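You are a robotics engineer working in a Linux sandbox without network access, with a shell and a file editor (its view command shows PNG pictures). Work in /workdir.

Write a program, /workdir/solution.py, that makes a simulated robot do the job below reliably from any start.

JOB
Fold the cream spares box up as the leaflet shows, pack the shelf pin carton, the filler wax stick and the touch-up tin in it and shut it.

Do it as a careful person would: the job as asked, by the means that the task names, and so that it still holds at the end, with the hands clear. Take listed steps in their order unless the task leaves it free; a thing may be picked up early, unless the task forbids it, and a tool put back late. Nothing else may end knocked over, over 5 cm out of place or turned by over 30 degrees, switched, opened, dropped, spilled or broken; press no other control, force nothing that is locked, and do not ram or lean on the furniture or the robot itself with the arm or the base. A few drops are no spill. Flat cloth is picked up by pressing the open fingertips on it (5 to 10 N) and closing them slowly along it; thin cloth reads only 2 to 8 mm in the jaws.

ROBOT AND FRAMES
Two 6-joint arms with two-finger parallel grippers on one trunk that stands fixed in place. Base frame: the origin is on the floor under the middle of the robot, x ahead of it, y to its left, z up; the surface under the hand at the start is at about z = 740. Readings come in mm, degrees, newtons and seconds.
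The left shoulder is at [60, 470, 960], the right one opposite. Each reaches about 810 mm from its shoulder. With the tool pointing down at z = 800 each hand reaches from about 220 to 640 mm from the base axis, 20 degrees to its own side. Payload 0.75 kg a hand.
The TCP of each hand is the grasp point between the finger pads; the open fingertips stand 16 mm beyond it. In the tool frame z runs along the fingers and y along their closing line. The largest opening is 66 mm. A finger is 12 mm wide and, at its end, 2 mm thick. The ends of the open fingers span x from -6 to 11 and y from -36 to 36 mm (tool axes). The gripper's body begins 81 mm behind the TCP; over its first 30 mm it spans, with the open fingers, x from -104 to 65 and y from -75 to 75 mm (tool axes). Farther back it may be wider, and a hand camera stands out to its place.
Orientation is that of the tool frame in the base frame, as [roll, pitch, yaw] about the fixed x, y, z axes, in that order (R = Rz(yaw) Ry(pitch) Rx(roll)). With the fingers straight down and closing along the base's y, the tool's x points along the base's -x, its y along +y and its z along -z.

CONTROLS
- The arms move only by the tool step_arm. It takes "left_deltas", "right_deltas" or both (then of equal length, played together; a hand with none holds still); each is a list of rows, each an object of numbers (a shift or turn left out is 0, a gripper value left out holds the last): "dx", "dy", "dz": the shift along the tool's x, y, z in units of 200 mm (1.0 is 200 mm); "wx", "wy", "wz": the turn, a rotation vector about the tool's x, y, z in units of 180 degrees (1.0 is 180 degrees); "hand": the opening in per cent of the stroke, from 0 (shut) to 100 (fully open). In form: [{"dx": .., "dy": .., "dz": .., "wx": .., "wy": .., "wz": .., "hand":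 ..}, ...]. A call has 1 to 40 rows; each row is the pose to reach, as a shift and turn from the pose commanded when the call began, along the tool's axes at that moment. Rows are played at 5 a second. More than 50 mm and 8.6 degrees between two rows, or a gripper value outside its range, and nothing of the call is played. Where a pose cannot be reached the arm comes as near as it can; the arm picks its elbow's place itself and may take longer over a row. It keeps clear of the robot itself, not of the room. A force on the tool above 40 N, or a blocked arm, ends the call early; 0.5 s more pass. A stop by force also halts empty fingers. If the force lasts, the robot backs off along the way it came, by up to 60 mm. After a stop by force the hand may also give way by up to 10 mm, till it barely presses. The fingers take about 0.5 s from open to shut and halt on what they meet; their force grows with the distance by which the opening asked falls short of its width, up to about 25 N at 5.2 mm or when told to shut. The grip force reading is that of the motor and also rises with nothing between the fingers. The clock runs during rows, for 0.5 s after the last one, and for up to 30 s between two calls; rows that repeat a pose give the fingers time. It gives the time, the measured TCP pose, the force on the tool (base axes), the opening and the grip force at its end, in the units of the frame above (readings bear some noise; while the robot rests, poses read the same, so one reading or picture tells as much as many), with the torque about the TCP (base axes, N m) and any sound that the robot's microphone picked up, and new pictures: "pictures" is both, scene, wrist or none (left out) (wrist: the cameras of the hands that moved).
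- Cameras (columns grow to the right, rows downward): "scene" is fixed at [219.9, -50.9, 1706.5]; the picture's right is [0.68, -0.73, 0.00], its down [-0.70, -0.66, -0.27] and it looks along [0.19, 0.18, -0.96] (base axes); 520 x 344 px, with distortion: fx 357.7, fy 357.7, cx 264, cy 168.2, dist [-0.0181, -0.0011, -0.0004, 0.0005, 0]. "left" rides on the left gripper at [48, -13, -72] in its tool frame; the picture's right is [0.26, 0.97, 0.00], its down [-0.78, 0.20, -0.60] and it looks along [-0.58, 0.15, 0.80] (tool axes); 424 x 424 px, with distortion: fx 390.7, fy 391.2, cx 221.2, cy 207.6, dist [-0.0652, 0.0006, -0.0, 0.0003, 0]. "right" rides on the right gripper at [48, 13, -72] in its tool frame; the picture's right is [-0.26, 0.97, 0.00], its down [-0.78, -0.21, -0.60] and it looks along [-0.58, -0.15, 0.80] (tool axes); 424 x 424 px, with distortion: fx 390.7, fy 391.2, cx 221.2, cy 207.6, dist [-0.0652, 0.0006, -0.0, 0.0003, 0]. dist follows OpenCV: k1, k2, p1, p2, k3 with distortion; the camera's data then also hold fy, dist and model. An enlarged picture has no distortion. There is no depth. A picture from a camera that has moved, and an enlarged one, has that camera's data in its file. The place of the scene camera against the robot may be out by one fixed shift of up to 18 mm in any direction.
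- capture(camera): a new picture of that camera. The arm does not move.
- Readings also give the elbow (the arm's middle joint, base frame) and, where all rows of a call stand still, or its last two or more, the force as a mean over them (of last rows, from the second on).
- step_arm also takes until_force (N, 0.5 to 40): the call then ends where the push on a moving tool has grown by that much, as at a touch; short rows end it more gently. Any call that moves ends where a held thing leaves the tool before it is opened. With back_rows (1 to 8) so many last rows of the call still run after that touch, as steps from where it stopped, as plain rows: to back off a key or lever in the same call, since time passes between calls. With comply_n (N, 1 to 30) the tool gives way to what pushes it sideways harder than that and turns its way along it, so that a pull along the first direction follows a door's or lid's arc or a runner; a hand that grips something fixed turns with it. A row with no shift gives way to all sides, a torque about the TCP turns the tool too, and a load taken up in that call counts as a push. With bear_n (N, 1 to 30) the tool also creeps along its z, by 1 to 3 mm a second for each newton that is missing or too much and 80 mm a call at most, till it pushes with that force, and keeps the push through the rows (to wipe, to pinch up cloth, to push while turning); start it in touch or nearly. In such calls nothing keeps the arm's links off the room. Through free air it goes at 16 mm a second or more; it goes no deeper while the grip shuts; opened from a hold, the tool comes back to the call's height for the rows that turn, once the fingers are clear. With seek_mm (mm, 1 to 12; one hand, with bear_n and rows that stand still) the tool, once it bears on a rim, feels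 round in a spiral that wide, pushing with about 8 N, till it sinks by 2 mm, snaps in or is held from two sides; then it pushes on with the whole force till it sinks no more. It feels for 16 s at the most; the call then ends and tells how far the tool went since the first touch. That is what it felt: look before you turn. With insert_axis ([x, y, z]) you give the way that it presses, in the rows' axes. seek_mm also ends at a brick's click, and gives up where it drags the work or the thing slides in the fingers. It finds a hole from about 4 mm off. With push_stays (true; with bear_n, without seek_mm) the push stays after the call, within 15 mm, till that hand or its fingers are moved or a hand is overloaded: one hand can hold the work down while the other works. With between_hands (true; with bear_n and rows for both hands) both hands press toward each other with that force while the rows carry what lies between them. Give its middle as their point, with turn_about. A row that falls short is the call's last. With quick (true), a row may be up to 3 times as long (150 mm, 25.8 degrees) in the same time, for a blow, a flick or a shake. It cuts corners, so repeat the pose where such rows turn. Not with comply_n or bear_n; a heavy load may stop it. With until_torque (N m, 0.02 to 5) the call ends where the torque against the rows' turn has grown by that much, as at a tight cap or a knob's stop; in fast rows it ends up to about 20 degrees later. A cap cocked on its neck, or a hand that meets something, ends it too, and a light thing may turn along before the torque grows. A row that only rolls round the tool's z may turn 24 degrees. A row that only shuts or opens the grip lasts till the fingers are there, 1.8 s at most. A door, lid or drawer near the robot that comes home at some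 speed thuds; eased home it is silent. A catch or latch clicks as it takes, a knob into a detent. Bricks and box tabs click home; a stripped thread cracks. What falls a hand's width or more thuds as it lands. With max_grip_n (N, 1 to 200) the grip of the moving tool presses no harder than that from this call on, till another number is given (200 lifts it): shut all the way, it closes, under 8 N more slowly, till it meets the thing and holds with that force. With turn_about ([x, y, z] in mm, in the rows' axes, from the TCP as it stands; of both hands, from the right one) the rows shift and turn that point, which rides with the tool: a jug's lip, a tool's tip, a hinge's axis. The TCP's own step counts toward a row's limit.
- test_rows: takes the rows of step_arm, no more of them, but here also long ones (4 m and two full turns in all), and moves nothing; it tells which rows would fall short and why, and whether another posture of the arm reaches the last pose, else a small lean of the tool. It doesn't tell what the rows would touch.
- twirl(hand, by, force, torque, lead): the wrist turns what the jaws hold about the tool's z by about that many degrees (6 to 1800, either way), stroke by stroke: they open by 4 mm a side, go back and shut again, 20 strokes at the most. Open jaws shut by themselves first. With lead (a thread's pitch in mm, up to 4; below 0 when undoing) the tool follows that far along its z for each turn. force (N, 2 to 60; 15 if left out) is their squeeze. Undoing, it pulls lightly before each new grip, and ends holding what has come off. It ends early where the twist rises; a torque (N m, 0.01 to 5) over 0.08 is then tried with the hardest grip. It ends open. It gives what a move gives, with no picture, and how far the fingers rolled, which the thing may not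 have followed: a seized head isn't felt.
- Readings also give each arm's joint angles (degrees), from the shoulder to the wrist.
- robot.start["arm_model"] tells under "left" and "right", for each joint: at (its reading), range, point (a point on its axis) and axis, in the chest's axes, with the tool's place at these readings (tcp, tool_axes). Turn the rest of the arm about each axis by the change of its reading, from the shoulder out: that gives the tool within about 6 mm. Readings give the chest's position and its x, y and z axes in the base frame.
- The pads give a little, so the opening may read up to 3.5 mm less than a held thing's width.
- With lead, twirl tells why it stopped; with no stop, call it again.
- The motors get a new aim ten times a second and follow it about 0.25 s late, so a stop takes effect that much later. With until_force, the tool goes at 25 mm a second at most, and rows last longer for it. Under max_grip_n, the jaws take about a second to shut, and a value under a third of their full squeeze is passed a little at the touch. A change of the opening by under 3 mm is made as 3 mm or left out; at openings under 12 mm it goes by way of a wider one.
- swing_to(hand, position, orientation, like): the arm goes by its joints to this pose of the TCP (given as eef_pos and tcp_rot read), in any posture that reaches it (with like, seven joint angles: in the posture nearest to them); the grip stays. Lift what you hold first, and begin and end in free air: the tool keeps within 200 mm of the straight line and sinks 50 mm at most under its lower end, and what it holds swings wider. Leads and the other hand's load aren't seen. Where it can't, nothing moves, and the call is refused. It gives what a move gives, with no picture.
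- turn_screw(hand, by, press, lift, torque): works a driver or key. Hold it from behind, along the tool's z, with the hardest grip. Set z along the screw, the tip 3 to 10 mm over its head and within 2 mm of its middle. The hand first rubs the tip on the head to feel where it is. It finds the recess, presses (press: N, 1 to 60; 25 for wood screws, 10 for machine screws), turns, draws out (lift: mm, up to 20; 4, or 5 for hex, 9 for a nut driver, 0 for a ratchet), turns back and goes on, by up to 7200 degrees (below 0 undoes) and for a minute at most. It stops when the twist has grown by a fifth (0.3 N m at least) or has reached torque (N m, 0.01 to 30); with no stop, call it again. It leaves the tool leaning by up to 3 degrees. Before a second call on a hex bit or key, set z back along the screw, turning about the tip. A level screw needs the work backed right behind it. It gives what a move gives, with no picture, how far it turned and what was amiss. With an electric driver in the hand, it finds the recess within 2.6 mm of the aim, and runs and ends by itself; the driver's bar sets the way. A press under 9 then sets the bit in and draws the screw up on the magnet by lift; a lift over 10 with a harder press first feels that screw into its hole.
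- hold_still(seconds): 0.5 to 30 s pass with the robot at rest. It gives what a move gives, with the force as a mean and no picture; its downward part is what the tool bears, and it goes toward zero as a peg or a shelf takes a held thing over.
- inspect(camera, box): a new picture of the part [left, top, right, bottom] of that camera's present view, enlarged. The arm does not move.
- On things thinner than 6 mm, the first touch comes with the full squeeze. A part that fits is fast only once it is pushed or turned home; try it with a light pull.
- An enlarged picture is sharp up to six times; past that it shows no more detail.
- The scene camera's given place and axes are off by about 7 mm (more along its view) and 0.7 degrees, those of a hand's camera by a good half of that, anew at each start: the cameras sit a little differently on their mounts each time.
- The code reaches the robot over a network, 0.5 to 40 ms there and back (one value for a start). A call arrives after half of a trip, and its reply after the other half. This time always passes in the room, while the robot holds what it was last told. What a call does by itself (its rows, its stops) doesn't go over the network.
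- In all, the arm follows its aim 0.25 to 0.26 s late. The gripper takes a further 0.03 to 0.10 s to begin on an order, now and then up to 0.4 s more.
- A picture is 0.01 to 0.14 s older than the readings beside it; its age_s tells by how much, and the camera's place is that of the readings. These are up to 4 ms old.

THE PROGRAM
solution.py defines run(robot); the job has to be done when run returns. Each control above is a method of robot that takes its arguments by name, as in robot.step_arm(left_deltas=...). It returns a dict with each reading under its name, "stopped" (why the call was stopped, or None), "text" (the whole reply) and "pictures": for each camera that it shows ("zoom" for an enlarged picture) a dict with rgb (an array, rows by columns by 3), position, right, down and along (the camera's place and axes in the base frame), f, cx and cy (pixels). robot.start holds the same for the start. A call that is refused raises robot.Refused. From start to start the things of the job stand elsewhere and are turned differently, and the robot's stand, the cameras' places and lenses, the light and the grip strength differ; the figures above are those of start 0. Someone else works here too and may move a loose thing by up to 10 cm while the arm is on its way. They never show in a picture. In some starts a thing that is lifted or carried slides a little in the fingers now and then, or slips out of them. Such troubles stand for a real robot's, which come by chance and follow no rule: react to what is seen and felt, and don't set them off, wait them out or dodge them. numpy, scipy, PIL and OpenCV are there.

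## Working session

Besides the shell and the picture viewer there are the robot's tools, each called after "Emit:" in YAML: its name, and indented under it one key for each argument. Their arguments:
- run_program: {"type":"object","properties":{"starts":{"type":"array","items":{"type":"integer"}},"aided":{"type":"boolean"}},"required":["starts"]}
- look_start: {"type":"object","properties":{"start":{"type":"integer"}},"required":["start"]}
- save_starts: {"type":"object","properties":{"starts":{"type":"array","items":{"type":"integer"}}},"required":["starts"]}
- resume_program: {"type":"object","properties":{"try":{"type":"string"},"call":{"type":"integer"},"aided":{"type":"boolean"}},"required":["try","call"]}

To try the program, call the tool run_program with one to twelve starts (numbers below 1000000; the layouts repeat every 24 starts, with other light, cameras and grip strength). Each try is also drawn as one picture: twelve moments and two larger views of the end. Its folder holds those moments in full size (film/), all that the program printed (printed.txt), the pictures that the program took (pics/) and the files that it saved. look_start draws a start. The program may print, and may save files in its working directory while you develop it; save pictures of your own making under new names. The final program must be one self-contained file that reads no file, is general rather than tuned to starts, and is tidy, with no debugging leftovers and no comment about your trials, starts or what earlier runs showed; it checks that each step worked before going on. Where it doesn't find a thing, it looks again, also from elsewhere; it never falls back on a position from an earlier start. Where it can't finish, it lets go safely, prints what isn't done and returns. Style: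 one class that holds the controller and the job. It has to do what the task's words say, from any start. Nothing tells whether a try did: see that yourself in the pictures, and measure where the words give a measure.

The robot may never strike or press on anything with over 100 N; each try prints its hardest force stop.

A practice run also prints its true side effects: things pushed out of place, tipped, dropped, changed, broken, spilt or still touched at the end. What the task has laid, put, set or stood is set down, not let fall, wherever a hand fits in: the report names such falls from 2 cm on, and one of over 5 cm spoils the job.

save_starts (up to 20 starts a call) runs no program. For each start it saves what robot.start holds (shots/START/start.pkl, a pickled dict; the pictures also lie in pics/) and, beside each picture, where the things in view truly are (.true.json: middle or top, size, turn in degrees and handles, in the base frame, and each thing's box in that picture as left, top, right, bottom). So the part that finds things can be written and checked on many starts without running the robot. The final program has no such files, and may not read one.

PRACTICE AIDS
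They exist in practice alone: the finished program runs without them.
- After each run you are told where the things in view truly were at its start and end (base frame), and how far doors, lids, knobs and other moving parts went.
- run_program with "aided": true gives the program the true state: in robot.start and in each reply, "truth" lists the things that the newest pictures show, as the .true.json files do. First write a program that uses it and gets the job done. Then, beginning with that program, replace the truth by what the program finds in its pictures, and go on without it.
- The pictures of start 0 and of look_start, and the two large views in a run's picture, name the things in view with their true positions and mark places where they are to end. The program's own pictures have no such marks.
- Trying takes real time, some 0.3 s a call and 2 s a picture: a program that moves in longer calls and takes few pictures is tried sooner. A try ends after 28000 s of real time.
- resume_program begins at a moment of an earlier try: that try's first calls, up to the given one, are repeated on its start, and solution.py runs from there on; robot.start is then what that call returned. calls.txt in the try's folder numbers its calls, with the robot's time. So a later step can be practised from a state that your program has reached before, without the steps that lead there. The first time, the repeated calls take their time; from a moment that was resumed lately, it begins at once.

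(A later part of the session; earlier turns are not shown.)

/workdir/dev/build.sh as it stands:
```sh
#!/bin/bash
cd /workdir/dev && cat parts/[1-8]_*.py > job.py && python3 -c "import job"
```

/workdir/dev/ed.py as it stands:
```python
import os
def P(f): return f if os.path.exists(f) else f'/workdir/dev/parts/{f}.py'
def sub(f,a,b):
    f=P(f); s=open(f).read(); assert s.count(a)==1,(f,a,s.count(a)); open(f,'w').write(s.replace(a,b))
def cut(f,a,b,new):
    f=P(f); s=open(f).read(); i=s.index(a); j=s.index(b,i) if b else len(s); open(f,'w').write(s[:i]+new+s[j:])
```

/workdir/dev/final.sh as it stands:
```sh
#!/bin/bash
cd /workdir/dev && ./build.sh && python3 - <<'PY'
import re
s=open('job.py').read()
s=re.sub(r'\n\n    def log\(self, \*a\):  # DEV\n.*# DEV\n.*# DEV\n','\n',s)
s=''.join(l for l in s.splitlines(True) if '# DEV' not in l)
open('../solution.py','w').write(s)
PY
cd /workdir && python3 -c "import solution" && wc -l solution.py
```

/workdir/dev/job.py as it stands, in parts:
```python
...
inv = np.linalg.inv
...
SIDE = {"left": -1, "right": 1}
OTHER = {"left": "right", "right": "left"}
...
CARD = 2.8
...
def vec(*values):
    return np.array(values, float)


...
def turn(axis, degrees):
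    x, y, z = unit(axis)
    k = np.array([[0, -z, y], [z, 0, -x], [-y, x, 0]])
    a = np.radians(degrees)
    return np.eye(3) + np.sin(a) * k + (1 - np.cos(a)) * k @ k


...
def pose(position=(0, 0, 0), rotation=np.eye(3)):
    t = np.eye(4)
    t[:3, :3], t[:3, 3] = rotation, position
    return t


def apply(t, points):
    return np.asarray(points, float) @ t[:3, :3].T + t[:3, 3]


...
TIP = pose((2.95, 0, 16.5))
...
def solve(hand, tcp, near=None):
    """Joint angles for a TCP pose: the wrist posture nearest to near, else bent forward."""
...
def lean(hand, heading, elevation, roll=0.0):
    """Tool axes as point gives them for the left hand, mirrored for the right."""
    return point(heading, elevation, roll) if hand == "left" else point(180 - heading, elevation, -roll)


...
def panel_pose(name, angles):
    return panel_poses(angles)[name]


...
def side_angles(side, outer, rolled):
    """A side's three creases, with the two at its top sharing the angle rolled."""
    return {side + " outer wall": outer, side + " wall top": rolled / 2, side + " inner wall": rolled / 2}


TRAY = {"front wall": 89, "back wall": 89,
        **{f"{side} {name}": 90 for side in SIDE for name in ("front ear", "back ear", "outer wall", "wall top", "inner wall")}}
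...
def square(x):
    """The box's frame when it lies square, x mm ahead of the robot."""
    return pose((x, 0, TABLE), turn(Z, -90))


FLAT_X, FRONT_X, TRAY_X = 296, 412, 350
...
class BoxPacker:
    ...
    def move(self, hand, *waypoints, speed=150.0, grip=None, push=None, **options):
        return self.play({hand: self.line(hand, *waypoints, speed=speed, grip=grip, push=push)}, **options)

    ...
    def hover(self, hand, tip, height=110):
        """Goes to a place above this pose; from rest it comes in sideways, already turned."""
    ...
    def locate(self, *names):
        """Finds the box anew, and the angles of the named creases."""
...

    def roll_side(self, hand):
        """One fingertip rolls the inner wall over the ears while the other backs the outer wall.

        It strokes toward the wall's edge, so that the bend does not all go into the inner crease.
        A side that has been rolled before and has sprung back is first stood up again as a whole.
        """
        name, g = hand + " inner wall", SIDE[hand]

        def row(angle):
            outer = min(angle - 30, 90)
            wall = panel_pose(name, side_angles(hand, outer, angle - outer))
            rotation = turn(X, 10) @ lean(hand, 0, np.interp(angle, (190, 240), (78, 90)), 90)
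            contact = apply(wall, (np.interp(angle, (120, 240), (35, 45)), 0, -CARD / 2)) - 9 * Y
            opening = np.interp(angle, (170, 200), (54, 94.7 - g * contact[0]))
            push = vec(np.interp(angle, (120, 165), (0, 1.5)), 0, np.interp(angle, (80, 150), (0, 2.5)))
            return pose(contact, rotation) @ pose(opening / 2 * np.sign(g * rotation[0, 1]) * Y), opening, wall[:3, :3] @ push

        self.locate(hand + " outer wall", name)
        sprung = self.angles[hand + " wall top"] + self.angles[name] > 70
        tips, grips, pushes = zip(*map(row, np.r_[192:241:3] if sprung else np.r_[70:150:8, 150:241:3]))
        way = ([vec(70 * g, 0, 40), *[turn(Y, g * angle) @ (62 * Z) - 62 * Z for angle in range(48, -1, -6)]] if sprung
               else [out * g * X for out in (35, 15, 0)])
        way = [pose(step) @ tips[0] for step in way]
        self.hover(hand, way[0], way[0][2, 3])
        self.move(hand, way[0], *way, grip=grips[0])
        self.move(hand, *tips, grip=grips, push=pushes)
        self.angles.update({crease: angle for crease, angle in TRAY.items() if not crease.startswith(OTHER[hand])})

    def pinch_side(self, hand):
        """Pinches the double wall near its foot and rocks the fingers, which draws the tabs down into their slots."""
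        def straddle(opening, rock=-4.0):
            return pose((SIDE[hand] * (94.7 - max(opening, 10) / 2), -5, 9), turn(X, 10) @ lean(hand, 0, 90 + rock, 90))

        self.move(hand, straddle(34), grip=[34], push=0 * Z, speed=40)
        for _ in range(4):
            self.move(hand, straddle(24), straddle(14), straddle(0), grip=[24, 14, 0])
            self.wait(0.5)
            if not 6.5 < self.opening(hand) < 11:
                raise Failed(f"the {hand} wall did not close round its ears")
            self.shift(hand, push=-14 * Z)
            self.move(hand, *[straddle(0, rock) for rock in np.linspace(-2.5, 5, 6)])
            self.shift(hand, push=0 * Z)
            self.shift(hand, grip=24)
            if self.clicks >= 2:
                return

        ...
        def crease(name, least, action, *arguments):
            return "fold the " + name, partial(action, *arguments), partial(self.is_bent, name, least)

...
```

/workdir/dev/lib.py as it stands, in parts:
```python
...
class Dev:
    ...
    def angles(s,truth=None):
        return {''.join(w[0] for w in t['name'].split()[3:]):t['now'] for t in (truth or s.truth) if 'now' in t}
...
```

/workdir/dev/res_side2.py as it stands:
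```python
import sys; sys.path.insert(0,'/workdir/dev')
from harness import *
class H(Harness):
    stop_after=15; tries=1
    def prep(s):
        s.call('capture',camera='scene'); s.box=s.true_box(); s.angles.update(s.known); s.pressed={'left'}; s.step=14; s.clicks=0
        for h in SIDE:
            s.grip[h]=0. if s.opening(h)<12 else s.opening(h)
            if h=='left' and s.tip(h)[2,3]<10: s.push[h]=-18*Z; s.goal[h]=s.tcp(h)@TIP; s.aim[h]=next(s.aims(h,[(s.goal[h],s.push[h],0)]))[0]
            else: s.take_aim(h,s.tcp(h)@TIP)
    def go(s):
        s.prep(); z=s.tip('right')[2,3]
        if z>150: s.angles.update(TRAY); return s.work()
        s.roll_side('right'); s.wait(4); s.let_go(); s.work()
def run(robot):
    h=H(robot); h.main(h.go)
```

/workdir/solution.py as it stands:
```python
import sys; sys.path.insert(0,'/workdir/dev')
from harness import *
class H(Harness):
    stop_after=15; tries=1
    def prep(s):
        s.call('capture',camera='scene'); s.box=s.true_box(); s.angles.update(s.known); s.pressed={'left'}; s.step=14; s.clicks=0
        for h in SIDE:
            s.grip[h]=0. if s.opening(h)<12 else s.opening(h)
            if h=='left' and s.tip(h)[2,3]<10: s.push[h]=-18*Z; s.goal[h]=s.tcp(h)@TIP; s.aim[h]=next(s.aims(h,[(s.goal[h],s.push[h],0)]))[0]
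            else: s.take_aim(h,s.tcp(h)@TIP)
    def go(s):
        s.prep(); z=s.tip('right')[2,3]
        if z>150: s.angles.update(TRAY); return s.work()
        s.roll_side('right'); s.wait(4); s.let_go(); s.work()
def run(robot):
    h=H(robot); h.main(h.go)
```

```bash
cd /workdir && cat runs/077_start250/log.txt | cut -c1-200 | head -70
```

```text
[124 909s] resumed /workdir/runs/064_start250/ck_124_s15_953.6_366.pkl 908.9_346
[127 910s]   V roll_side/locate mis=0.003 [-0.   0.5  0.2] RO=48/50 RI=24/20
[128 912s]  . roll_side/hover/travel r [217.3  -7.5  72. ] e [-1.3  0.5 -1.1] F [-4  3 -2] w 0.0
[129 914s]  . roll_side r [183.8  -6.5  72.3] e [ 0.2  1.5 -0.8] F [ 4 -3  2] w 54.2 RO=55
[131 923s]  . roll_side r [80.3 -9.1 25.2] e [ 1.5 -0.1 -0.7] F [ 1 -1  2] w 30.8 RT=98 RO=89 RI=52 RFE=89
[133 928s]  . let_go r [80.3 -9.1 25.3] e [ 1.5 -0.1 -0.6] F [ 7 -3  3] w 30.8
[134 930s]  . let_go r [79.  -9.1 25.5] e [ 0.2 -0.1 -0.4] F [ 2 -2  3] w 38.8 RI=47
[135 932s]  . let_go/withdraw r [268.6  -7.9 125.6] e [-1.4  1.1  0.6] F [-5  4 -1] w 38.8 RO=52 RI=29
[137 935s]  . let_go/withdraw r [319.6  27.  226. ] e [-0.3 -2.6 -5.5] F [-1  1 -3] w 65.8
[138 937s]  . let_go l [-33.2  -6.3   3.2] e [0.4 0.1 0. ] F [-2 -1  6] w 0.0
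[139 940s]  . let_go/withdraw l [-270.7   -8.4  119.1] e [-0.7 -2.  -5.9] F [ 3  4 -1] w 0.0 RT=57
[141 943s]  . let_go/withdraw l [-318.8    2.2  227.2] e [ 0.8 -2.1 -4.4] F [ 0  1 -3] w 66.1
[146 945s] ? V is_locked/locate mis=0.007 [ 0.2  0.5 -0.1] RO=51/52 RT=90/57 RI=90/29
[146 945s] DO lock the right side 1
[148 950s]  . crease_side/press/hover l [-31.7  -9.2 109.3] e [ 0.3 -3.2 -0.7] F [-5 -4  0] w 66.1
[149 953s]  . fold_side/crease_side/press l [-30.4  -8.7  14. ] e [ 1.6 -2.7  0.2] F [1 1 3] w 0.0
[150 955s]  . fold_side/crease_side/press l [-30.6  -8.9   3.3] e [ 1.4 -2.9 -0.4] F [-2 -1 12] w 0.0 BOXMOVE [ 0.1 -1.8] 0.5 tilt 0
[151 956s]  . fold_side/crease_side/press l [-30.6  -8.8   3.3] e [ 1.4 -2.8 -0.4] F [-1  0 21] w 0.0
[154 957s] ? V roll_side/locate mis=0.006 [0.2 1.3 0. ] RO=52/52 RT=90/57 RI=-8/29
[156 963s]  . fold_side/roll_side/hover r [142.3 -11.5  93. ] e [ 0.8 -3.3 -1.8] F [ 5 -3  0] w 65.8
[157 965s] ! STOPPED fold_side/roll_side stopped in row 7 (right hand): the force on the tool passed its limit at 40 N (the readings are from after the stop); the commanded pose is now the measured on
[159 967s]  . fold_side/roll_side r [109.9  -7.9  58. ] e [-0.  -0.1  0.1] F [-1 -1  2] w 48.6 RT=81 RO=64 RI=32 RBE=132 RFE=131
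[159 967s] ! FAIL Failed('stopped in row 7 (right hand): the force on the tool passed its limit at 40 N (the readings are from after the stop); the commanded pose is now the measured one') ['fold_side
[160 968s]  . let_go r [109.9  -7.9  58. ] e [-0.  -0.1  0.1] F [ 0 -1  2] w 48.6
[161 968s]  . let_go r [110.   -7.4  58.1] e [0.2 0.4 0.2] F [0 1 0] w 56.7 RT=80 RO=66 RBE=103 RFE=98
[162 971s]  . let_go/withdraw r [269.8  -7.7 125.5] e [-0.2  0.1  0.5] F [-2  5 -1] w 56.7 RO=52
[164 974s]  . let_go/withdraw r [319.5  26.9 226.5] e [-0.9 -2.6 -5.1] F [-1  1 -2] w 65.8
[165 974s]  . let_go l [-30.7  -7.7   3.5] e [-0.  -0.1  0.2] F [-2 -1  1] w 0.0
[166 978s]  . let_go/withdraw l [-269.8   -7.2  124.3] e [ 0.2  0.4 -0.7] F [ 4  5 -2] w 0.0 RT=57 RI=29
[168 980s]  . let_go/withdraw l [-318.2    4.6  227.1] e [ 0.9 -1.8 -4.5] F [ 1  1 -2] w 65.8
[173 982s] ? V is_locked/locate mis=0.003 [-0.5  1.2  0. ] RO=51/52 RT=90/57 RI=-8/29
[173 982s] ! CRASH Traceback (most recent call last):
  File "/workdir/dev/job.py", line 1550, in attempt
    action()
    ~~~~~~^^
  File "/workdir/dev/harness.py", line 59, in act
    if count[0]>s.tries: raise KeyError('dev: too many tries')
                         ^^^^^^^^^^^^^^^^^^^^^^^^^^^^^^^^^^^^^
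KeyError: 'dev: too many tries'

[173 982s] END step 14 real time 110.13 cpu 11.48
```

```bash
cd /workdir/dev && python3 - <<'EOF'
from ed import *
cut('7_fold','    def roll_side(self, hand):','    def pinch_side(self, hand):','''    def roll_side(self, hand):
        """One fingertip rolls the inner wall over the ears while the other backs the outer wall.

        It strokes toward the wall's edge, so that the bend does not all go into the inner crease.
        A side that was rolled and has sprung back is first stood up again by a level pass over the ears.
        """
        name, g = hand + " inner wall", SIDE[hand]

        def row(angle, tilt=0.0):
            outer = min(angle - 30, 90)
            wall = panel_pose(name, side_angles(hand, outer, angle - outer))
            rotation = turn(X, 10) @ lean(hand, 0, np.interp(angle, (190, 240), (78, 90)) - tilt, 90)
            contact = apply(wall, (np.interp(angle, (120, 240), (35, 45)), 0, -CARD / 2)) - 9 * Y
            opening = np.interp(angle, (170, 200), (54, 94.7 - g * contact[0]))
            push = vec(np.interp(angle, (120, 165), (0, 1.5)), 0, np.interp(angle, (80, 150), (0, 2.5)))
            return pose(contact, rotation) @ pose(opening / 2 * np.sign(g * rotation[0, 1]) * Y), opening, wall[:3, :3] @ push

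        self.locate(hand + " outer wall", name)
        sprung = self.angles[hand + " wall top"] + self.angles[name] > 70
        tips, grips, pushes = zip(*map(row, np.r_[180:241:3] if sprung else np.r_[70:150:8, 150:241:3]))
        first, distances = (row(180, 14)[0], (110, 95, 3)) if sprung else (tips[0], (35, 15, 0))
        way = [pose(out * g * X) @ first for out in distances]
        self.hover(hand, way[0], way[0][2, 3])
        self.move(hand, way[0], *way, grip=grips[0], speed=40 if sprung else 150)
        self.move(hand, *tips, grip=grips, push=pushes)
        self.angles.update({crease: angle for crease, angle in TRAY.items() if not crease.startswith(OTHER[hand])})

''')
EOF
./build.sh && grep -n "def pinch_side" job.py && SPRUNG=1 python3 dry.py '[18]' roll_side 8 | head -20; python3 - <<'EOF'
from job import *
np.set_printoptions(precision=0,suppress=True)
for u in (260,180,140,100,70):
    print(u,solve('right',square(TRAY_X)@pose((u,-9,54),turn(X,10)@lean('right',0,64,90))@inv(TIP)))
EOF
```

```text
1393:    def pinch_side(self, hand):
18 carton>[330, 340] stick>[490, 340] tin>[330, -340] carton>l stick>l tin>r 
   fold_side/roll_side/hover r.d405-tuck flap=6 r.finger-right front ear=0
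   fold_side/roll_side r.d405-tuck flap=6 r.finger-right front ear=0 l.q6=-7 l.finger-left wall top=1 l.finger-left outer wall=1 r.q6=-7 r.finger-right outer wall=3 r.finger-right wall top=1
260 [ 25.  11. 138.  63.  22. 146.]
180 [ 39.  16. 129.  54.  18. 167.]
140 [  44.   20.  123.   45.   17. -179.]
100 [  48.   23.  116.   35.   18. -165.]
70 [  51.   26.  111.   28.   19. -156.]
```

```bash
cd /workdir/dev && python3 - <<'EOF'
from ed import *
sub('7_fold','''        first, distances = (row(180, 14)[0], (110, 95, 3)) if sprung else (tips[0], (35, 15, 0))
        way = [pose(out * g * X) @ first for out in distances]
''','''        way = ([pose(out * g * X) @ row(180, tilt)[0] for out, tilt in ((110, 0), (50, 11), (3, 11))] if sprung
               else [pose(out * g * X) @ tips[0] for out in (35, 15, 0)])
''')
EOF
./build.sh && SPRUNG=1 python3 dry.py '[18]' roll_side 8 | head -20; python3 - <<'EOF'
from job import *
np.set_printoptions(precision=0,suppress=True)
for u,e in ((260,78),(180,78),(150,72.5),(120,67),(70,67)):
    print(u,solve('right',square(TRAY_X)@pose((u,-9,54),turn(X,10)@lean('right',0,e,90))@inv(TIP)))
EOF
cp res_side2.py ../solution.py
```

```text
18 carton>[330, 340] stick>[490, 340] tin>[330, -340] carton>l stick>l tin>r 
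   fold_side/roll_side/hover r.d405-tuck flap=6 r.finger-right front ear=0
   fold_side/roll_side r.d405-tuck flap=6 r.finger-right front ear=0 l.finger-left wall top=1 l.finger-left outer wall=1 r.finger-right outer wall=3 r.finger-right wall top=1
260 [  34.   11.  133.   12.   22. -157.]
180 [  45.   18.  121.    3.   26. -138.]
150 [  46.   19.  120.   13.   22. -147.]
120 [  47.   21.  118.   27.   19. -158.]
70 [  52.   26.  109.   18.   22. -145.]
```

Emit:
resume_program:
  try: "060_start250"
  call: 590
  aided: true

```text
start 250: the program ran to its end; ended at 1014 s after 59 calls; force stops 0; side effects: none; picture: runs/078_start250/film.png
truly, at the start (base frame, mm): cream spares box middle [333.0, 141.0, 741.0], turned -110.0 degrees; shelf pin carton middle [327.0, 438.0, 749.0], turned 164.0 degrees; cream spares box inside top [337.0, 139.0, 743.0], turned -110.0 degrees; filler wax stick middle [455.0, 389.0, 748.0], turned -88.0 degrees; touch-up tin middle [430.0, -120.0, 750.0], turned -75.0 degrees; cream spares box left inner wall middle [400.0, 320.0, 741.0], turned to 0.0 degrees (shut 90.0, open 0.0); cream spares box left wall top middle [388.0, 289.0, 741.0], turned to 0.0 degrees (shut 90.0, open 0.0); cream spares box right wall top middle [279.0, -8.0, 741.0], turned to 0.0 degrees (shut 90.0, open 0.0); cream spares box left front ear middle [295.0, 276.0, 741.0], turned to -0.0 degrees (shut 90.0, open 0.0); cream spares box right outer wall middle [290.0, 24.0, 741.0], turned to -0.0 degrees (shut 90.0, open 0.0); cream spares box right inner wall middle [267.0, -39.0, 741.0], turned to 0.0 degrees (shut 90.0, open 0.0); cream spares box left outer wall middle [376.0, 257.0, 741.0], turned to -0.0 degrees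 (shut 90.0, open 0.0); cream spares box right back ear middle [372.0, 5.0, 741.0], turned to 0.0 degrees (shut 90.0, open 0.0); cream spares box right front ear middle [216.0, 63.0, 741.0], turned to -0.0 degrees (shut 90.0, open 0.0); cream spares box left back ear middle [451.0, 218.0, 741.0], turned to 0.0 degrees (shut 90.0, open 0.0); cream spares box right lid wing middle [455.0, -16.0, 741.0], turned to 0.0 degrees (shut 90.0, open 0.0)
truly, at the end (base frame, mm): cream spares box middle [354.0, 6.0, 741.0], turned -92.0 degrees; shelf pin carton middle [327.0, 438.0, 749.0], turned 164.0 degrees; cream spares box inside top [358.0, 6.0, 743.0], turned -92.0 degrees; filler wax stick middle [455.0, 389.0, 748.0], turned -88.0 degrees; touch-up tin middle [491.0, -292.0, 750.0], turned -83.0 degrees; cream spares box right lid wing middle [406.0, -100.0, 855.0], turned to 0.0 degrees (shut 90.0, open 0.0); cream spares box left lid wing middle [412.0, 109.0, 855.0], turned to 0.1 degrees (shut 90.0, open 0.0); cream spares box left wall top middle [356.0, 96.0, 803.0], turned to 88.0 degrees (shut 90.0, open 0.0); cream spares box right wall top middle [351.0, -84.0, 803.0], turned to 87.6 degrees (shut 90.0, open 0.0); cream spares box left outer wall middle [357.0, 100.0, 772.0], turned to 89.5 degrees (shut 90.0, open 0.0); cream spares box right outer wall middle [351.0, -87.0, 772.0], turned to 89.6 degrees (shut 90.0, open 0.0); cream spares box right back ear middle [381.0, -85.0, 771.0], turned to 89.9 degrees (shut 90.0, open 0.0); cream spares box left back ear middle [387.0, 95.0, 771.0], turned to 89.5 degrees (shut 90.0, open 0.0); cream spares box left inner wall middle [356.0, 93.0, 773.0], turned to 91.4 degrees (shut 90.0, open 0.0); cream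 spares box left front ear middle [326.0, 97.0, 771.0], turned to 89.5 degrees (shut 90.0, open 0.0); cream spares box right inner wall middle [351.0, -80.0, 773.0], turned to 91.7 degrees (shut 90.0, open 0.0)
truly, parts that move: cream spares box left inner wall turns from 90 (shut) to 0 (open) degrees: 0 at the start, 0 to 91.4 on the way, 91.4 at the end; cream spares box left wall top turns from 90 (shut) to 0 (open) degrees: 0 at the start, 0 to 88 on the way, 88 at the end; cream spares box right wall top turns from 90 (shut) to 0 (open) degrees: 0 at the start, 0 to 98.1 on the way, 87.6 at the end; cream spares box left front ear turns from 90 (shut) to 0 (open) degrees: -0 at the start, -0 to 89.5 on the way, 89.5 at the end; cream spares box right outer wall turns from 90 (shut) to 0 (open) degrees: -0 at the start, -0 to 90.4 on the way, 89.6 at the end; cream spares box right inner wall turns from 90 (shut) to 0 (open) degrees: 0 at the start, 0 to 107 on the way, 91.7 at the end; cream spares box left outer wall turns from 90 (shut) to 0 (open) degrees: -0 at the start, -0 to 89.5 on the way, 89.5 at the end; cream spares box right back ear turns from 90 (shut) to 0 (open) degrees: 0 at the start, 0 to 90.1 on the way, 89.9 at the end
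The box is folded, packed and shut.
```

```bash
cd /workdir && cat runs/078_start250/log.txt | cut -c1-200 | tail -n +13 | head -50
```

```text
[146 945s] ? V is_locked/locate mis=0.007 [ 0.   0.5 -0.3] RO=52/52 RT=90/57 RI=90/29
[146 945s] DO lock the right side 1
[148 951s]  . crease_side/press/hover l [-31.7  -8.6 109.4] e [ 0.3 -2.6 -0.6] F [-5 -4  0] w 65.8
[149 953s]  . fold_side/crease_side/press l [-31.3  -7.2  13.6] e [ 0.7 -1.2 -0.1] F [1 1 3] w 0.0
[150 955s]  . fold_side/crease_side/press l [-31.4  -7.1   3.4] e [ 0.6 -1.1 -0.4] F [-3 -1 12] w 0.0
[151 957s]  . fold_side/crease_side/press l [-31.4  -7.    3.4] e [ 0.6 -1.  -0.4] F [-4 -2 21] w 0.0
[154 958s] ? V roll_side/locate mis=0.005 [-0.   0.5  0.2] RO=51/52 RT=90/57 RI=-8/29
[156 964s]  . fold_side/roll_side/hover r [184.4 -10.8  62.3] e [ 0.8 -2.7 -1.1] F [ 4 -3  1] w 66.1
[157 968s]  . fold_side/roll_side r [77.7 -6.  57.1] e [ 2.6  1.2 -1.7] F [ 5 -4  1] w 51.1 RT=68 RO=82 RI=31
[158 973s]  . fold_side/roll_side r [80.5 -8.3 23.3] e [ 1.7  0.7 -2.5] F [ 6 -3  4] w 33.6 RT=98 RO=89 RI=53
[159 974s]  . fold_side/pinch_side r [78.4 -4.6  9.5] e [0.7 0.4 0.5] F [0 0 6] w 33.9 RI=57
[160 975s]  . fold_side/pinch_side r [89.9 -4.2  9.5] e [0.2 0.8 0.5] F [-7  4 -2] w 8.8 RT=73 RI=107
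[162 978s]  . fold_side/pinch_side r [89.9 -4.2  9.3] e [0.2 0.8 0.3] F [-6  3  5] w 8.8
[163 980s] ! text: fold_side/pinch_side ['heard: click, click']
[163 980s]  . fold_side/pinch_side r [90.4 -4.2  8.2] e [ 0.7  0.8 -0.8] F [ 8 -3 17] w 8.8 RT=81 RI=99
[164 982s]  . fold_side/pinch_side r [90.5 -4.1  8.4] e [ 0.8  0.9 -0.6] F [ 3 -2  6] w 8.8
[165 982s]  . fold_side/pinch_side r [89.2 -3.4  8.6] e [-0.5  1.6 -0.4] F [ 2 -1  2] w 23.8 RI=98 BW=89
[166 984s]  . seat_side/press/hover r [89.4 -4.2 83.1] e [-0.3  0.8 -1.9] F [-1 -1 -4] w 23.8
[167 988s]  . press/hover/travel r [ 88.3 -21.4  85.4] e [0.3 0.6 0.4] F [-4  4 -3] w 23.8
[168 990s]  . fold_side/seat_side/press r [ 87.4 -21.9  75.8] e [-0.6  0.1  0.8] F [0 1 2] w 0.0
[169 992s]  . fold_side/seat_side/press r [ 87.4 -22.3  64.1] e [-0.6 -0.3 -0.9] F [-3  1 12] w 0.0 RT=84 RI=95
[170 994s]  . fold_side/seat_side/press r [ 87.2 -22.3  63. ] e [-0.8 -0.3 -2. ] F [-2  1 23] w 0.0 RT=87 RI=93
[171 996s]  . fold_side/seat_side/unpress r [ 87.6 -22.5  74.6] e [-0.4 -0.5 -0.4] F [ 0  1 -3] w 0.0 RI=92
[172 999s]  . rest/withdraw r [269.8 -21.6 100. ] e [-0.2  0.4 -0. ] F [-5  3 -1] w 0.0
[174 1001s]  . rest/withdraw r [319.6  27.8 226.8] e [-0.2 -1.9 -4.7] F [ 0 -1 -2] w 65.5
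[175 1006s]  . rest/withdraw l [-269.7   -6.6   99.2] e [ 0.3 -0.8 -0.8] F [ 3  5 -3] w 0.0
[177 1008s]  . rest/withdraw l [-318.2    2.3  227.3] e [ 1.4 -2.  -4.3] F [ 1 -1 -3] w 65.8
[182 1011s]   V is_locked/locate mis=0.002 [0.  0.  0.1] RO=90/90
[183 1014s] DONE 15 lock the right side x 1 RT=88 RO=90 RI=92 BW=89 box [352.5   0.8] -92.27
[183 1014s] END step 15 real time 158.25 cpu 10.83
```

```bash
cd /workdir && dev/final.sh && cp solution.py dev/final_079.py
```

```text
1563 solution.py
```

Emit:
run_program:
  starts: [265,269,273,275,279,280,281,282,283,285,286,287]

```text
start 265: the program ran to its end; ended at 1431 s after 954 calls; force stops 0; side effects: none; picture: runs/079_start265/film.png
truly, at the start (base frame, mm): cream spares box middle [375.0, 33.0, 741.0], turned -123.0 degrees; shelf pin carton middle [594.0, 129.0, 749.0], turned 63.0 degrees; cream spares box inside top [379.0, 31.0, 743.0], turned -123.0 degrees; filler wax stick middle [305.0, 233.0, 748.0], turned 97.0 degrees; touch-up tin middle [497.0, -361.0, 750.0], turned 95.0 degrees; cream spares box left front ear middle [368.0, 173.0, 741.0], turned to -0.0 degrees (shut 90.0, open 0.0); cream spares box left outer wall middle [443.0, 136.0, 741.0], turned to -0.0 degrees (shut 90.0, open 0.0); cream spares box left wall top middle [462.0, 165.0, 741.0], turned to 0.0 degrees (shut 90.0, open 0.0); cream spares box left inner wall middle [480.0, 193.0, 741.0], turned to 0.0 degrees (shut 90.0, open 0.0); cream spares box front wall middle [305.0, 79.0, 741.0], turned to 0.0 degrees (shut 90.0, open 0.0); cream spares box right outer wall middle [307.0, -71.0, 741.0], turned to -0.0 degrees (shut 90.0, open 0.0); cream spares box right wall top middle [289.0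, -99.0, 741.0], turned to 0.0 degrees (shut 90.0, open 0.0); cream spares box right back ear middle [383.0, -108.0, 741.0], turned to 0.0 degrees (shut 90.0, open 0.0); cream spares box right inner wall middle [271.0, -127.0, 741.0], turned to 0.0 degrees (shut 90.0, open 0.0); cream spares box left back ear middle [507.0, 82.0, 741.0], turned to 0.0 degrees (shut 90.0, open 0.0); cream spares box right front ear middle [244.0, -17.0, 741.0], turned to -0.0 degrees (shut 90.0, open 0.0)
truly, at the end (base frame, mm): cream spares box middle [343.0, 3.0, 741.0], turned -94.0 degrees; cream spares box left wall top middle [349.0, 93.0, 803.0], turned to 87.2 degrees (shut 90.0, open 0.0); cream spares box right wall top middle [336.0, -87.0, 803.0], turned to 87.5 degrees (shut 90.0, open 0.0); cream spares box left outer wall middle [349.0, 96.0, 772.0], turned to 89.6 degrees (shut 90.0, open 0.0); cream spares box left inner wall middle [349.0, 89.0, 773.0], turned to 92.1 degrees (shut 90.0, open 0.0); cream spares box left front ear middle [318.0, 95.0, 771.0], turned to 89.5 degrees (shut 90.0, open 0.0); cream spares box left lid wing middle [349.0, 84.0, 778.0], turned to 91.2 degrees (shut 90.0, open 0.0); cream spares box right outer wall middle [336.0, -90.0, 772.0], turned to 89.6 degrees (shut 90.0, open 0.0); cream spares box right inner wall middle [337.0, -83.0, 773.0], turned to 91.8 degrees (shut 90.0, open 0.0); cream spares box right lid wing middle [338.0, -78.0, 778.0], turned to 91.8 degrees (shut 90.0, open 0.0); cream spares box right front ear middle [306.0, -85.0, 771.0], turned to 90.0 degrees (shut 90.0, open 0.0); cream spares box lid middle [343.0, 3.0, 800.0], turned to 91.5 degrees (shut 90.0, open 0.0); cream spares box back wall middle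 [396.0, -1.0, 772.0], turned to 91.1 degrees (shut 90.0, open 0.0); cream spares box front wall middle [288.0, 7.0, 772.0], turned to 89.4 degrees (shut 90.0, open 0.0); cream spares box tuck flap middle [291.0, 6.0, 771.0], turned to 88.1 degrees (shut 90.0, open 0.0)
truly, parts that move: cream spares box left front ear turns from 90 (shut) to 0 (open) degrees: -0 at the start, -25.1 to 167.7 on the way, 89.5 at the end; cream spares box left outer wall turns from 90 (shut) to 0 (open) degrees: -0 at the start, -0.1 to 90.8 on the way, 89.6 at the end; cream spares box left wall top turns from 90 (shut) to 0 (open) degrees: 0 at the start, 0 to 97.7 on the way, 87.2 at the end; cream spares box left inner wall turns from 90 (shut) to 0 (open) degrees: 0 at the start, 0 to 108.6 on the way, 92.1 at the end; cream spares box front wall turns from 90 (shut) to 0 (open) degrees: 0 at the start, 0 to 145.4 on the way, 89.4 at the end; cream spares box right outer wall turns from 90 (shut) to 0 (open) degrees: -0 at the start, -0.1 to 90.4 on the way, 89.6 at the end; cream spares box right wall top turns from 90 (shut) to 0 (open) degrees: 0 at the start, -0.1 to 98.1 on the way, 87.5 at the end; cream spares box right back ear turns from 90 (shut) to 0 (open) degrees: 0 at the start, 0 to 172 on the way, 90.1 at the end
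The box is folded, packed and shut.

start 269: the program ran to its end; ended at 1275 s after 831 calls; force stops 0; side effects: none; picture: runs/079_start269/film.png
truly, at the start (base frame, mm): cream spares box middle [311.0, 2.0, 741.0], turned -81.0 degrees; shelf pin carton middle [371.0, 314.0, 749.0], turned -5.0 degrees; cream spares box inside top [315.0, 3.0, 743.0], turned -81.0 degrees; filler wax stick middle [212.0, 380.0, 748.0], turned 9.0 degrees; touch-up tin middle [351.0, -403.0, 750.0], turned -131.0 degrees; cream spares box right outer wall middle [330.0, -120.0, 741.0], turned to -0.0 degrees (shut 90.0, open 0.0); cream spares box right back ear middle [410.0, -97.0, 741.0], turned to 0.0 degrees (shut 90.0, open 0.0); cream spares box right wall top middle [335.0, -154.0, 741.0], turned to 0.0 degrees (shut 90.0, open 0.0); cream spares box back wall middle [395.0, 15.0, 741.0], turned to -0.0 degrees (shut 90.0, open 0.0); cream spares box right front ear middle [246.0, -122.0, 741.0], turned to -0.0 degrees (shut 90.0, open 0.0); cream spares box right inner wall middle [340.0, -186.0, 741.0], turned to 0.0 degrees (shut 90.0, open 0.0); cream spares box front wall middle [228.0, -10.0, 741.0], turned to 0.0 degrees (shut 90.0, open 0.0); cream spares box right lid wing middle [493.0, -76.0, 741.0], turned to 0.0 degrees (shut 90.0, open 0.0); cream spares box lid middle [477.0, 28.0, 741.0], turned to -0.0 degrees (shut 90.0, open 0.0); cream spares box left back ear middle [376.0, 127.0, 741.0], turned to 0.0 degrees (shut 90.0, open 0.0); cream spares box left outer wall middle [292.0, 125.0, 741.0], turned to -0.0 degrees (shut 90.0, open 0.0)
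truly, at the end (base frame, mm): cream spares box middle [346.0, -3.0, 741.0], turned -91.0 degrees; cream spares box left wall top middle [347.0, 87.0, 803.0], turned to 86.2 degrees (shut 90.0, open 0.0); cream spares box right wall top middle [344.0, -93.0, 803.0], turned to 88.2 degrees (shut 90.0, open 0.0); cream spares box left outer wall middle [348.0, 90.0, 772.0], turned to 89.6 degrees (shut 90.0, open 0.0); cream spares box right outer wall middle [344.0, -97.0, 772.0], turned to 89.6 degrees (shut 90.0, open 0.0); cream spares box left inner wall middle [347.0, 83.0, 773.0], turned to 93.1 degrees (shut 90.0, open 0.0); cream spares box left lid wing middle [348.0, 78.0, 778.0], turned to 91.7 degrees (shut 90.0, open 0.0); cream spares box right inner wall middle [345.0, -89.0, 773.0], turned to 91.1 degrees (shut 90.0, open 0.0); cream spares box right lid wing middle [346.0, -85.0, 778.0], turned to 90.9 degrees (shut 90.0, open 0.0); cream spares box left front ear middle [317.0, 88.0, 771.0], turned to 89.6 degrees (shut 90.0, open 0.0); cream spares box right front ear middle [314.0, -92.0, 771.0], turned to 90.0 degrees (shut 90.0, open 0.0); cream spares box lid middle [346.0, -3.0, 800.0], turned to 91.5 degrees (shut 90.0, open 0.0); cream spares box back wall middle [399.0, -4.0, 772.0], turned to 91.1 degrees (shut 90.0, open 0.0); cream spares box tuck flap middle [295.0, -2.0, 771.0], turned to 88.1 degrees (shut 90.0, open 0.0); cream spares box front wall middle [292.0, -2.0, 772.0], turned to 89.4 degrees (shut 90.0, open 0.0)
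truly, parts that move: cream spares box right outer wall turns from 90 (shut) to 0 (open) degrees: -0 at the start, -0 to 90.5 on the way, 89.6 at the end; cream spares box right back ear turns from 90 (shut) to 0 (open) degrees: 0 at the start, 0 to 172 on the way, 90 at the end; cream spares box right wall top turns from 90 (shut) to 0 (open) degrees: 0 at the start, 0 to 98.8 on the way, 88.2 at the end; cream spares box back wall turns from 90 (shut) to 0 (open) degrees: -0 at the start, -0 to 91.1 on the way, 91.1 at the end; cream spares box right front ear turns from 90 (shut) to 0 (open) degrees: -0 at the start, -24.2 to 164.6 on the way, 90 at the end; cream spares box right inner wall turns from 90 (shut) to 0 (open) degrees: 0 at the start, 0 to 108.3 on the way, 91.1 at the end; cream spares box front wall turns from 90 (shut) to 0 (open) degrees: 0 at the start, 0 to 145.1 on the way, 89.4 at the end; cream spares box right lid wing turns from 90 (shut) to 0 (open) degrees: 0 at the start, 0 to 157.5 on the way, 90.9 at the end
The box is folded, packed and shut.

start 273: the program ran to its end; ended at 1345 s after 904 calls; force stops 0; side effects: none; picture: runs/079_start273/film.png
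truly, at the start (base frame, mm): cream spares box middle [229.0, 44.0, 741.0], turned -95.0 degrees; shelf pin carton middle [328.0, 294.0, 749.0], turned 118.0 degrees; cream spares box inside top [233.0, 44.0, 743.0], turned -95.0 degrees; filler wax stick middle [424.0, 280.0, 748.0], turned 172.0 degrees; touch-up tin middle [448.0, -238.0, 750.0], turned -93.0 degrees; cream spares box right lid wing middle [386.0, -75.0, 741.0], turned to 0.0 degrees (shut 90.0, open 0.0); cream spares box right back ear middle [301.0, -77.0, 741.0], turned to 0.0 degrees (shut 90.0, open 0.0); cream spares box lid middle [395.0, 29.0, 741.0], turned to -0.0 degrees (shut 90.0, open 0.0); cream spares box back wall middle [313.0, 36.0, 741.0], turned to -0.0 degrees (shut 90.0, open 0.0); cream spares box right outer wall middle [217.0, -79.0, 741.0], turned to -0.0 degrees (shut 90.0, open 0.0); cream spares box right wall top middle [214.0, -113.0, 741.0], turned to 0.0 degrees (shut 90.0, open 0.0); cream spares box right inner wall middle [211.0, -146.0, 741.0], turned to 0.0 degrees (shut 90.0, open 0.0); cream spares box left lid wing middle [405.0, 132.0, 741.0], turned to 0.0 degrees (shut 90.0, open 0.0); cream spares box left back ear middle [322.0, 150.0, 741.0], turned to 0.0 degrees (shut 90.0, open 0.0); cream spares box tuck flap middle [474.0, 21.0, 741.0], turned to -0.0 degrees (shut 90.0, open 0.0); cream spares box left inner wall middle [247.0, 235.0, 741.0], turned to 0.0 degrees (shut 90.0, open 0.0)
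truly, at the end (base frame, mm): cream spares box middle [350.0, 7.0, 741.0], turned -93.0 degrees; cream spares box left wall top middle [355.0, 97.0, 803.0], turned to 86.7 degrees (shut 90.0, open 0.0); cream spares box right wall top middle [346.0, -83.0, 803.0], turned to 86.8 degrees (shut 90.0, open 0.0); cream spares box left outer wall middle [355.0, 101.0, 772.0], turned to 89.6 degrees (shut 90.0, open 0.0); cream spares box left inner wall middle [355.0, 94.0, 773.0], turned to 92.6 degrees (shut 90.0, open 0.0); cream spares box left front ear middle [324.0, 99.0, 771.0], turned to 89.6 degrees (shut 90.0, open 0.0); cream spares box left lid wing middle [355.0, 88.0, 778.0], turned to 92.1 degrees (shut 90.0, open 0.0); cream spares box right outer wall middle [346.0, -86.0, 772.0], turned to 89.6 degrees (shut 90.0, open 0.0); cream spares box right inner wall middle [346.0, -79.0, 773.0], turned to 92.5 degrees (shut 90.0, open 0.0); cream spares box right lid wing middle [348.0, -74.0, 778.0], turned to 91.9 degrees (shut 90.0, open 0.0); cream spares box lid middle [351.0, 7.0, 800.0], turned to 91.5 degrees (shut 90.0, open 0.0); cream spares box back wall middle [404.0, 5.0, 772.0], turned to 91.1 degrees (shut 90.0, open 0.0); cream spares box front wall middle [296.0, 10.0, 772.0], turned to 89.3 degrees (shut 90.0, open 0.0); cream spares box tuck flap middle [299.0, 10.0, 771.0], turned to 88.1 degrees (shut 90.0, open 0.0); leaflet middle [669.0, 110.0, 873.0], turned -81.0 degrees
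truly, parts that move: cream spares box right lid wing turns from 90 (shut) to 0 (open) degrees: 0 at the start, 0 to 154.8 on the way, 91.9 at the end; cream spares box right back ear turns from 90 (shut) to 0 (open) degrees: 0 at the start, -0.1 to 172 on the way, 90 at the end; cream spares box lid turns from 90 (shut) to 0 (open) degrees: -0 at the start, -1.1 to 91.5 on the way, 91.5 at the end; cream spares box back wall turns from 90 (shut) to 0 (open) degrees: -0 at the start, -0 to 91.1 on the way, 91.1 at the end; cream spares box right outer wall turns from 90 (shut) to 0 (open) degrees: -0 at the start, -0 to 90.4 on the way, 89.6 at the end; cream spares box right wall top turns from 90 (shut) to 0 (open) degrees: 0 at the start, 0 to 98.1 on the way, 86.8 at the end; cream spares box right inner wall turns from 90 (shut) to 0 (open) degrees: 0 at the start, -0.1 to 108.7 on the way, 92.5 at the end; cream spares box left lid wing turns from 90 (shut) to 0 (open) degrees: 0 at the start, 0 to 155.3 on the way, 92.1 at the end
The box is folded, packed and shut.

start 275: the program ran to its end; ended at 1369 s after 910 calls; force stops 0; side effects: none; picture: runs/079_start275/film.png
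truly, at the start (base frame, mm): cream spares box middle [324.0, -60.0, 741.0], turned -121.0 degrees; shelf pin carton middle [341.0, 224.0, 749.0], turned 48.0 degrees; cream spares box inside top [327.0, -62.0, 743.0], turned -121.0 degrees; filler wax stick middle [536.0, 196.0, 748.0], turned -148.0 degrees; touch-up tin middle [240.0, -386.0, 750.0], turned -81.0 degrees; cream spares box left front ear middle [311.0, 80.0, 741.0], turned to -0.0 degrees (shut 90.0, open 0.0); cream spares box left wall top middle [405.0, 76.0, 741.0], turned to 0.0 degrees (shut 90.0, open 0.0); cream spares box left outer wall middle [387.0, 47.0, 741.0], turned to -0.0 degrees (shut 90.0, open 0.0); cream spares box left inner wall middle [422.0, 104.0, 741.0], turned to 0.0 degrees (shut 90.0, open 0.0); cream spares box front wall middle [251.0, -17.0, 741.0], turned to 0.0 degrees (shut 90.0, open 0.0); cream spares box left back ear middle [453.0, -5.0, 741.0], turned to 0.0 degrees (shut 90.0, open 0.0); cream spares box right back ear middle [337.0, -200.0, 741.0], turned to 0.0 degrees (shut 90.0, open 0.0); cream spares box right outer wall middle [260.0, -166.0, 741.0], turned to -0.0 degrees (shut 90.0, open 0.0); cream spares box back wall middle [396.0, -103.0, 741.0], turned to -0.0 degrees (shut 90.0, open 0.0); cream spares box right wall top middle [243.0, -195.0, 741.0], turned to 0.0 degrees (shut 90.0, open 0.0); cream spares box right inner wall middle [226.0, -224.0, 741.0], turned to 0.0 degrees (shut 90.0, open 0.0)
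truly, at the end (base frame, mm): cream spares box middle [349.0, 5.0, 742.0], turned -92.0 degrees; cream spares box left wall top middle [352.0, 95.0, 803.0], turned to 87.7 degrees (shut 90.0, open 0.0); cream spares box right wall top middle [345.0, -85.0, 802.0], turned to 94.9 degrees (shut 90.0, open 0.0); cream spares box left outer wall middle [352.0, 98.0, 772.0], turned to 89.5 degrees (shut 90.0, open 0.0); cream spares box left inner wall middle [352.0, 91.0, 773.0], turned to 91.7 degrees (shut 90.0, open 0.0); cream spares box left lid wing middle [353.0, 86.0, 778.0], turned to 91.9 degrees (shut 90.0, open 0.0); cream spares box left front ear middle [322.0, 96.0, 771.0], turned to 89.5 degrees (shut 90.0, open 0.0); cream spares box right outer wall middle [345.0, -88.0, 772.0], turned to 89.6 degrees (shut 90.0, open 0.0); cream spares box right inner wall middle [345.0, -82.0, 772.0], turned to 85.4 degrees (shut 90.0, open 0.0); cream spares box right lid wing middle [347.0, -77.0, 778.0], turned to 90.9 degrees (shut 90.0, open 0.0); cream spares box lid middle [349.0, 5.0, 800.0], turned to 91.5 degrees (shut 90.0, open 0.0); cream spares box back wall middle [402.0, 3.0, 772.0], turned to 91.1 degrees (shut 90.0, open 0.0); cream spares box tuck flap middle [297.0, 7.0, 771.0], turned to 88.1 degrees (shut 90.0, open 0.0); cream spares box front wall middle [294.0, 7.0, 772.0], turned to 89.3 degrees (shut 90.0, open 0.0); leaflet middle [688.0, -92.0, 873.0], turned -93.0 degrees
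truly, parts that move: cream spares box left front ear turns from 90 (shut) to 0 (open) degrees: -0 at the start, -27.9 to 172 on the way, 89.5 at the end; cream spares box left wall top turns from 90 (shut) to 0 (open) degrees: 0 at the start, 0 to 98.6 on the way, 87.7 at the end; cream spares box left outer wall turns from 90 (shut) to 0 (open) degrees: -0 at the start, -0 to 90.8 on the way, 89.5 at the end; cream spares box left inner wall turns from 90 (shut) to 0 (open) degrees: 0 at the start, 0 to 109.1 on the way, 91.7 at the end; cream spares box front wall turns from 90 (shut) to 0 (open) degrees: 0 at the start, 0 to 147 on the way, 89.3 at the end; cream spares box left back ear turns from 90 (shut) to 0 (open) degrees: 0 at the start, 0 to 172 on the way, 89.5 at the end; cream spares box right back ear turns from 90 (shut) to 0 (open) degrees: 0 at the start, 0 to 172 on the way, 89.7 at the end; cream spares box right outer wall turns from 90 (shut) to 0 (open) degrees: -0 at the start, -0 to 90.5 on the way, 89.6 at the end
The box is folded, packed and shut.

start 279: the program ran to its end; ended at 1483 s after 1012 calls; force stops 0; side effects: none; picture: runs/079_start279/film.png
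truly, at the start (base frame, mm): cream spares box middle [328.0, -24.0, 741.0], turned -96.0 degrees; shelf pin carton middle [366.0, 278.0, 749.0], turned -131.0 degrees; cream spares box inside top [332.0, -24.0, 743.0], turned -96.0 degrees; filler wax stick middle [473.0, 204.0, 748.0], turned 13.0 degrees; touch-up tin middle [401.0, -280.0, 750.0], turned -66.0 degrees; cream spares box left wall top middle [343.0, 133.0, 741.0], turned to 0.0 degrees (shut 90.0, open 0.0); cream spares box left inner wall middle [347.0, 166.0, 741.0], turned to 0.0 degrees (shut 90.0, open 0.0); cream spares box left outer wall middle [340.0, 100.0, 741.0], turned to -0.0 degrees (shut 90.0, open 0.0); cream spares box left front ear middle [256.0, 98.0, 741.0], turned to -0.0 degrees (shut 90.0, open 0.0); cream spares box left back ear middle [422.0, 81.0, 741.0], turned to 0.0 degrees (shut 90.0, open 0.0); cream spares box front wall middle [244.0, -15.0, 741.0], turned to -0.0 degrees (shut 90.0, open 0.0); cream spares box right front ear middle [234.0, -129.0, 741.0], turned to -0.0 degrees (shut 90.0, open 0.0); cream spares box right outer wall middle [316.0, -147.0, 741.0], turned to -0.0 degrees (shut 90.0, open 0.0); cream spares box back wall middle [412.0, -32.0, 741.0], turned to -0.0 degrees (shut 90.0, open 0.0); cream spares box left lid wing middle [505.0, 64.0, 741.0], turned to 0.0 degrees (shut 90.0, open 0.0); cream spares box right wall top middle [312.0, -181.0, 741.0], turned to 0.0 degrees (shut 90.0, open 0.0)
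truly, at the end (base frame, mm): cream spares box middle [342.0, 2.0, 741.0], turned -91.0 degrees; cream spares box left wall top middle [343.0, 92.0, 803.0], turned to 86.1 degrees (shut 90.0, open 0.0); cream spares box right wall top middle [340.0, -88.0, 803.0], turned to 86.6 degrees (shut 90.0, open 0.0); cream spares box left outer wall middle [343.0, 95.0, 772.0], turned to 89.6 degrees (shut 90.0, open 0.0); cream spares box right outer wall middle [340.0, -92.0, 772.0], turned to 89.6 degrees (shut 90.0, open 0.0); cream spares box left inner wall middle [343.0, 88.0, 773.0], turned to 93.2 degrees (shut 90.0, open 0.0); cream spares box left lid wing middle [344.0, 83.0, 778.0], turned to 92.0 degrees (shut 90.0, open 0.0); cream spares box left front ear middle [313.0, 92.0, 771.0], turned to 89.5 degrees (shut 90.0, open 0.0); cream spares box right inner wall middle [341.0, -85.0, 773.0], turned to 92.7 degrees (shut 90.0, open 0.0); cream spares box right lid wing middle [342.0, -80.0, 778.0], turned to 91.3 degrees (shut 90.0, open 0.0); cream spares box right front ear middle [310.0, -88.0, 771.0], turned to 90.0 degrees (shut 90.0, open 0.0); cream spares box lid middle [342.0, 2.0, 800.0], turned to 91.4 degrees (shut 90.0, open 0.0); cream spares box back wall middle [395.0, 1.0, 772.0], turned to 91.1 degrees (shut 90.0, open 0.0); cream spares box tuck flap middle [291.0, 3.0, 771.0], turned to 88.1 degrees (shut 90.0, open 0.0); cream spares box front wall middle [288.0, 3.0, 772.0], turned to 89.3 degrees (shut 90.0, open 0.0)
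truly, parts that move: cream spares box left wall top turns from 90 (shut) to 0 (open) degrees: 0 at the start, 0 to 91.6 on the way, 86.1 at the end; cream spares box left inner wall turns from 90 (shut) to 0 (open) degrees: 0 at the start, 0 to 110.4 on the way, 93.2 at the end; cream spares box left outer wall turns from 90 (shut) to 0 (open) degrees: -0 at the start, -0 to 91.3 on the way, 89.6 at the end; cream spares box left front ear turns from 90 (shut) to 0 (open) degrees: -0 at the start, -26.7 to 170.3 on the way, 89.5 at the end; cream spares box left back ear turns from 90 (shut) to 0 (open) degrees: 0 at the start, 0 to 172 on the way, 89.5 at the end; cream spares box front wall turns from 90 (shut) to 0 (open) degrees: -0 at the start, -0 to 146 on the way, 89.3 at the end; cream spares box right front ear turns from 90 (shut) to 0 (open) degrees: -0 at the start, -26.7 to 166.8 on the way, 90 at the end; cream spares box right outer wall turns from 90 (shut) to 0 (open) degrees: -0 at the start, -0 to 90.7 on the way, 89.6 at the end
Trouble while trying to move aside the filler wax stick: the thing slipped out of the fingers
Trouble while trying to pack the shelf pin carton: the thing slipped out of the fingers
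The box is folded, packed and shut.

start 280: the program ran to its end; ended at 1316 s after 848 calls; force stops 0; side effects: none; picture: runs/079_start280/film.png
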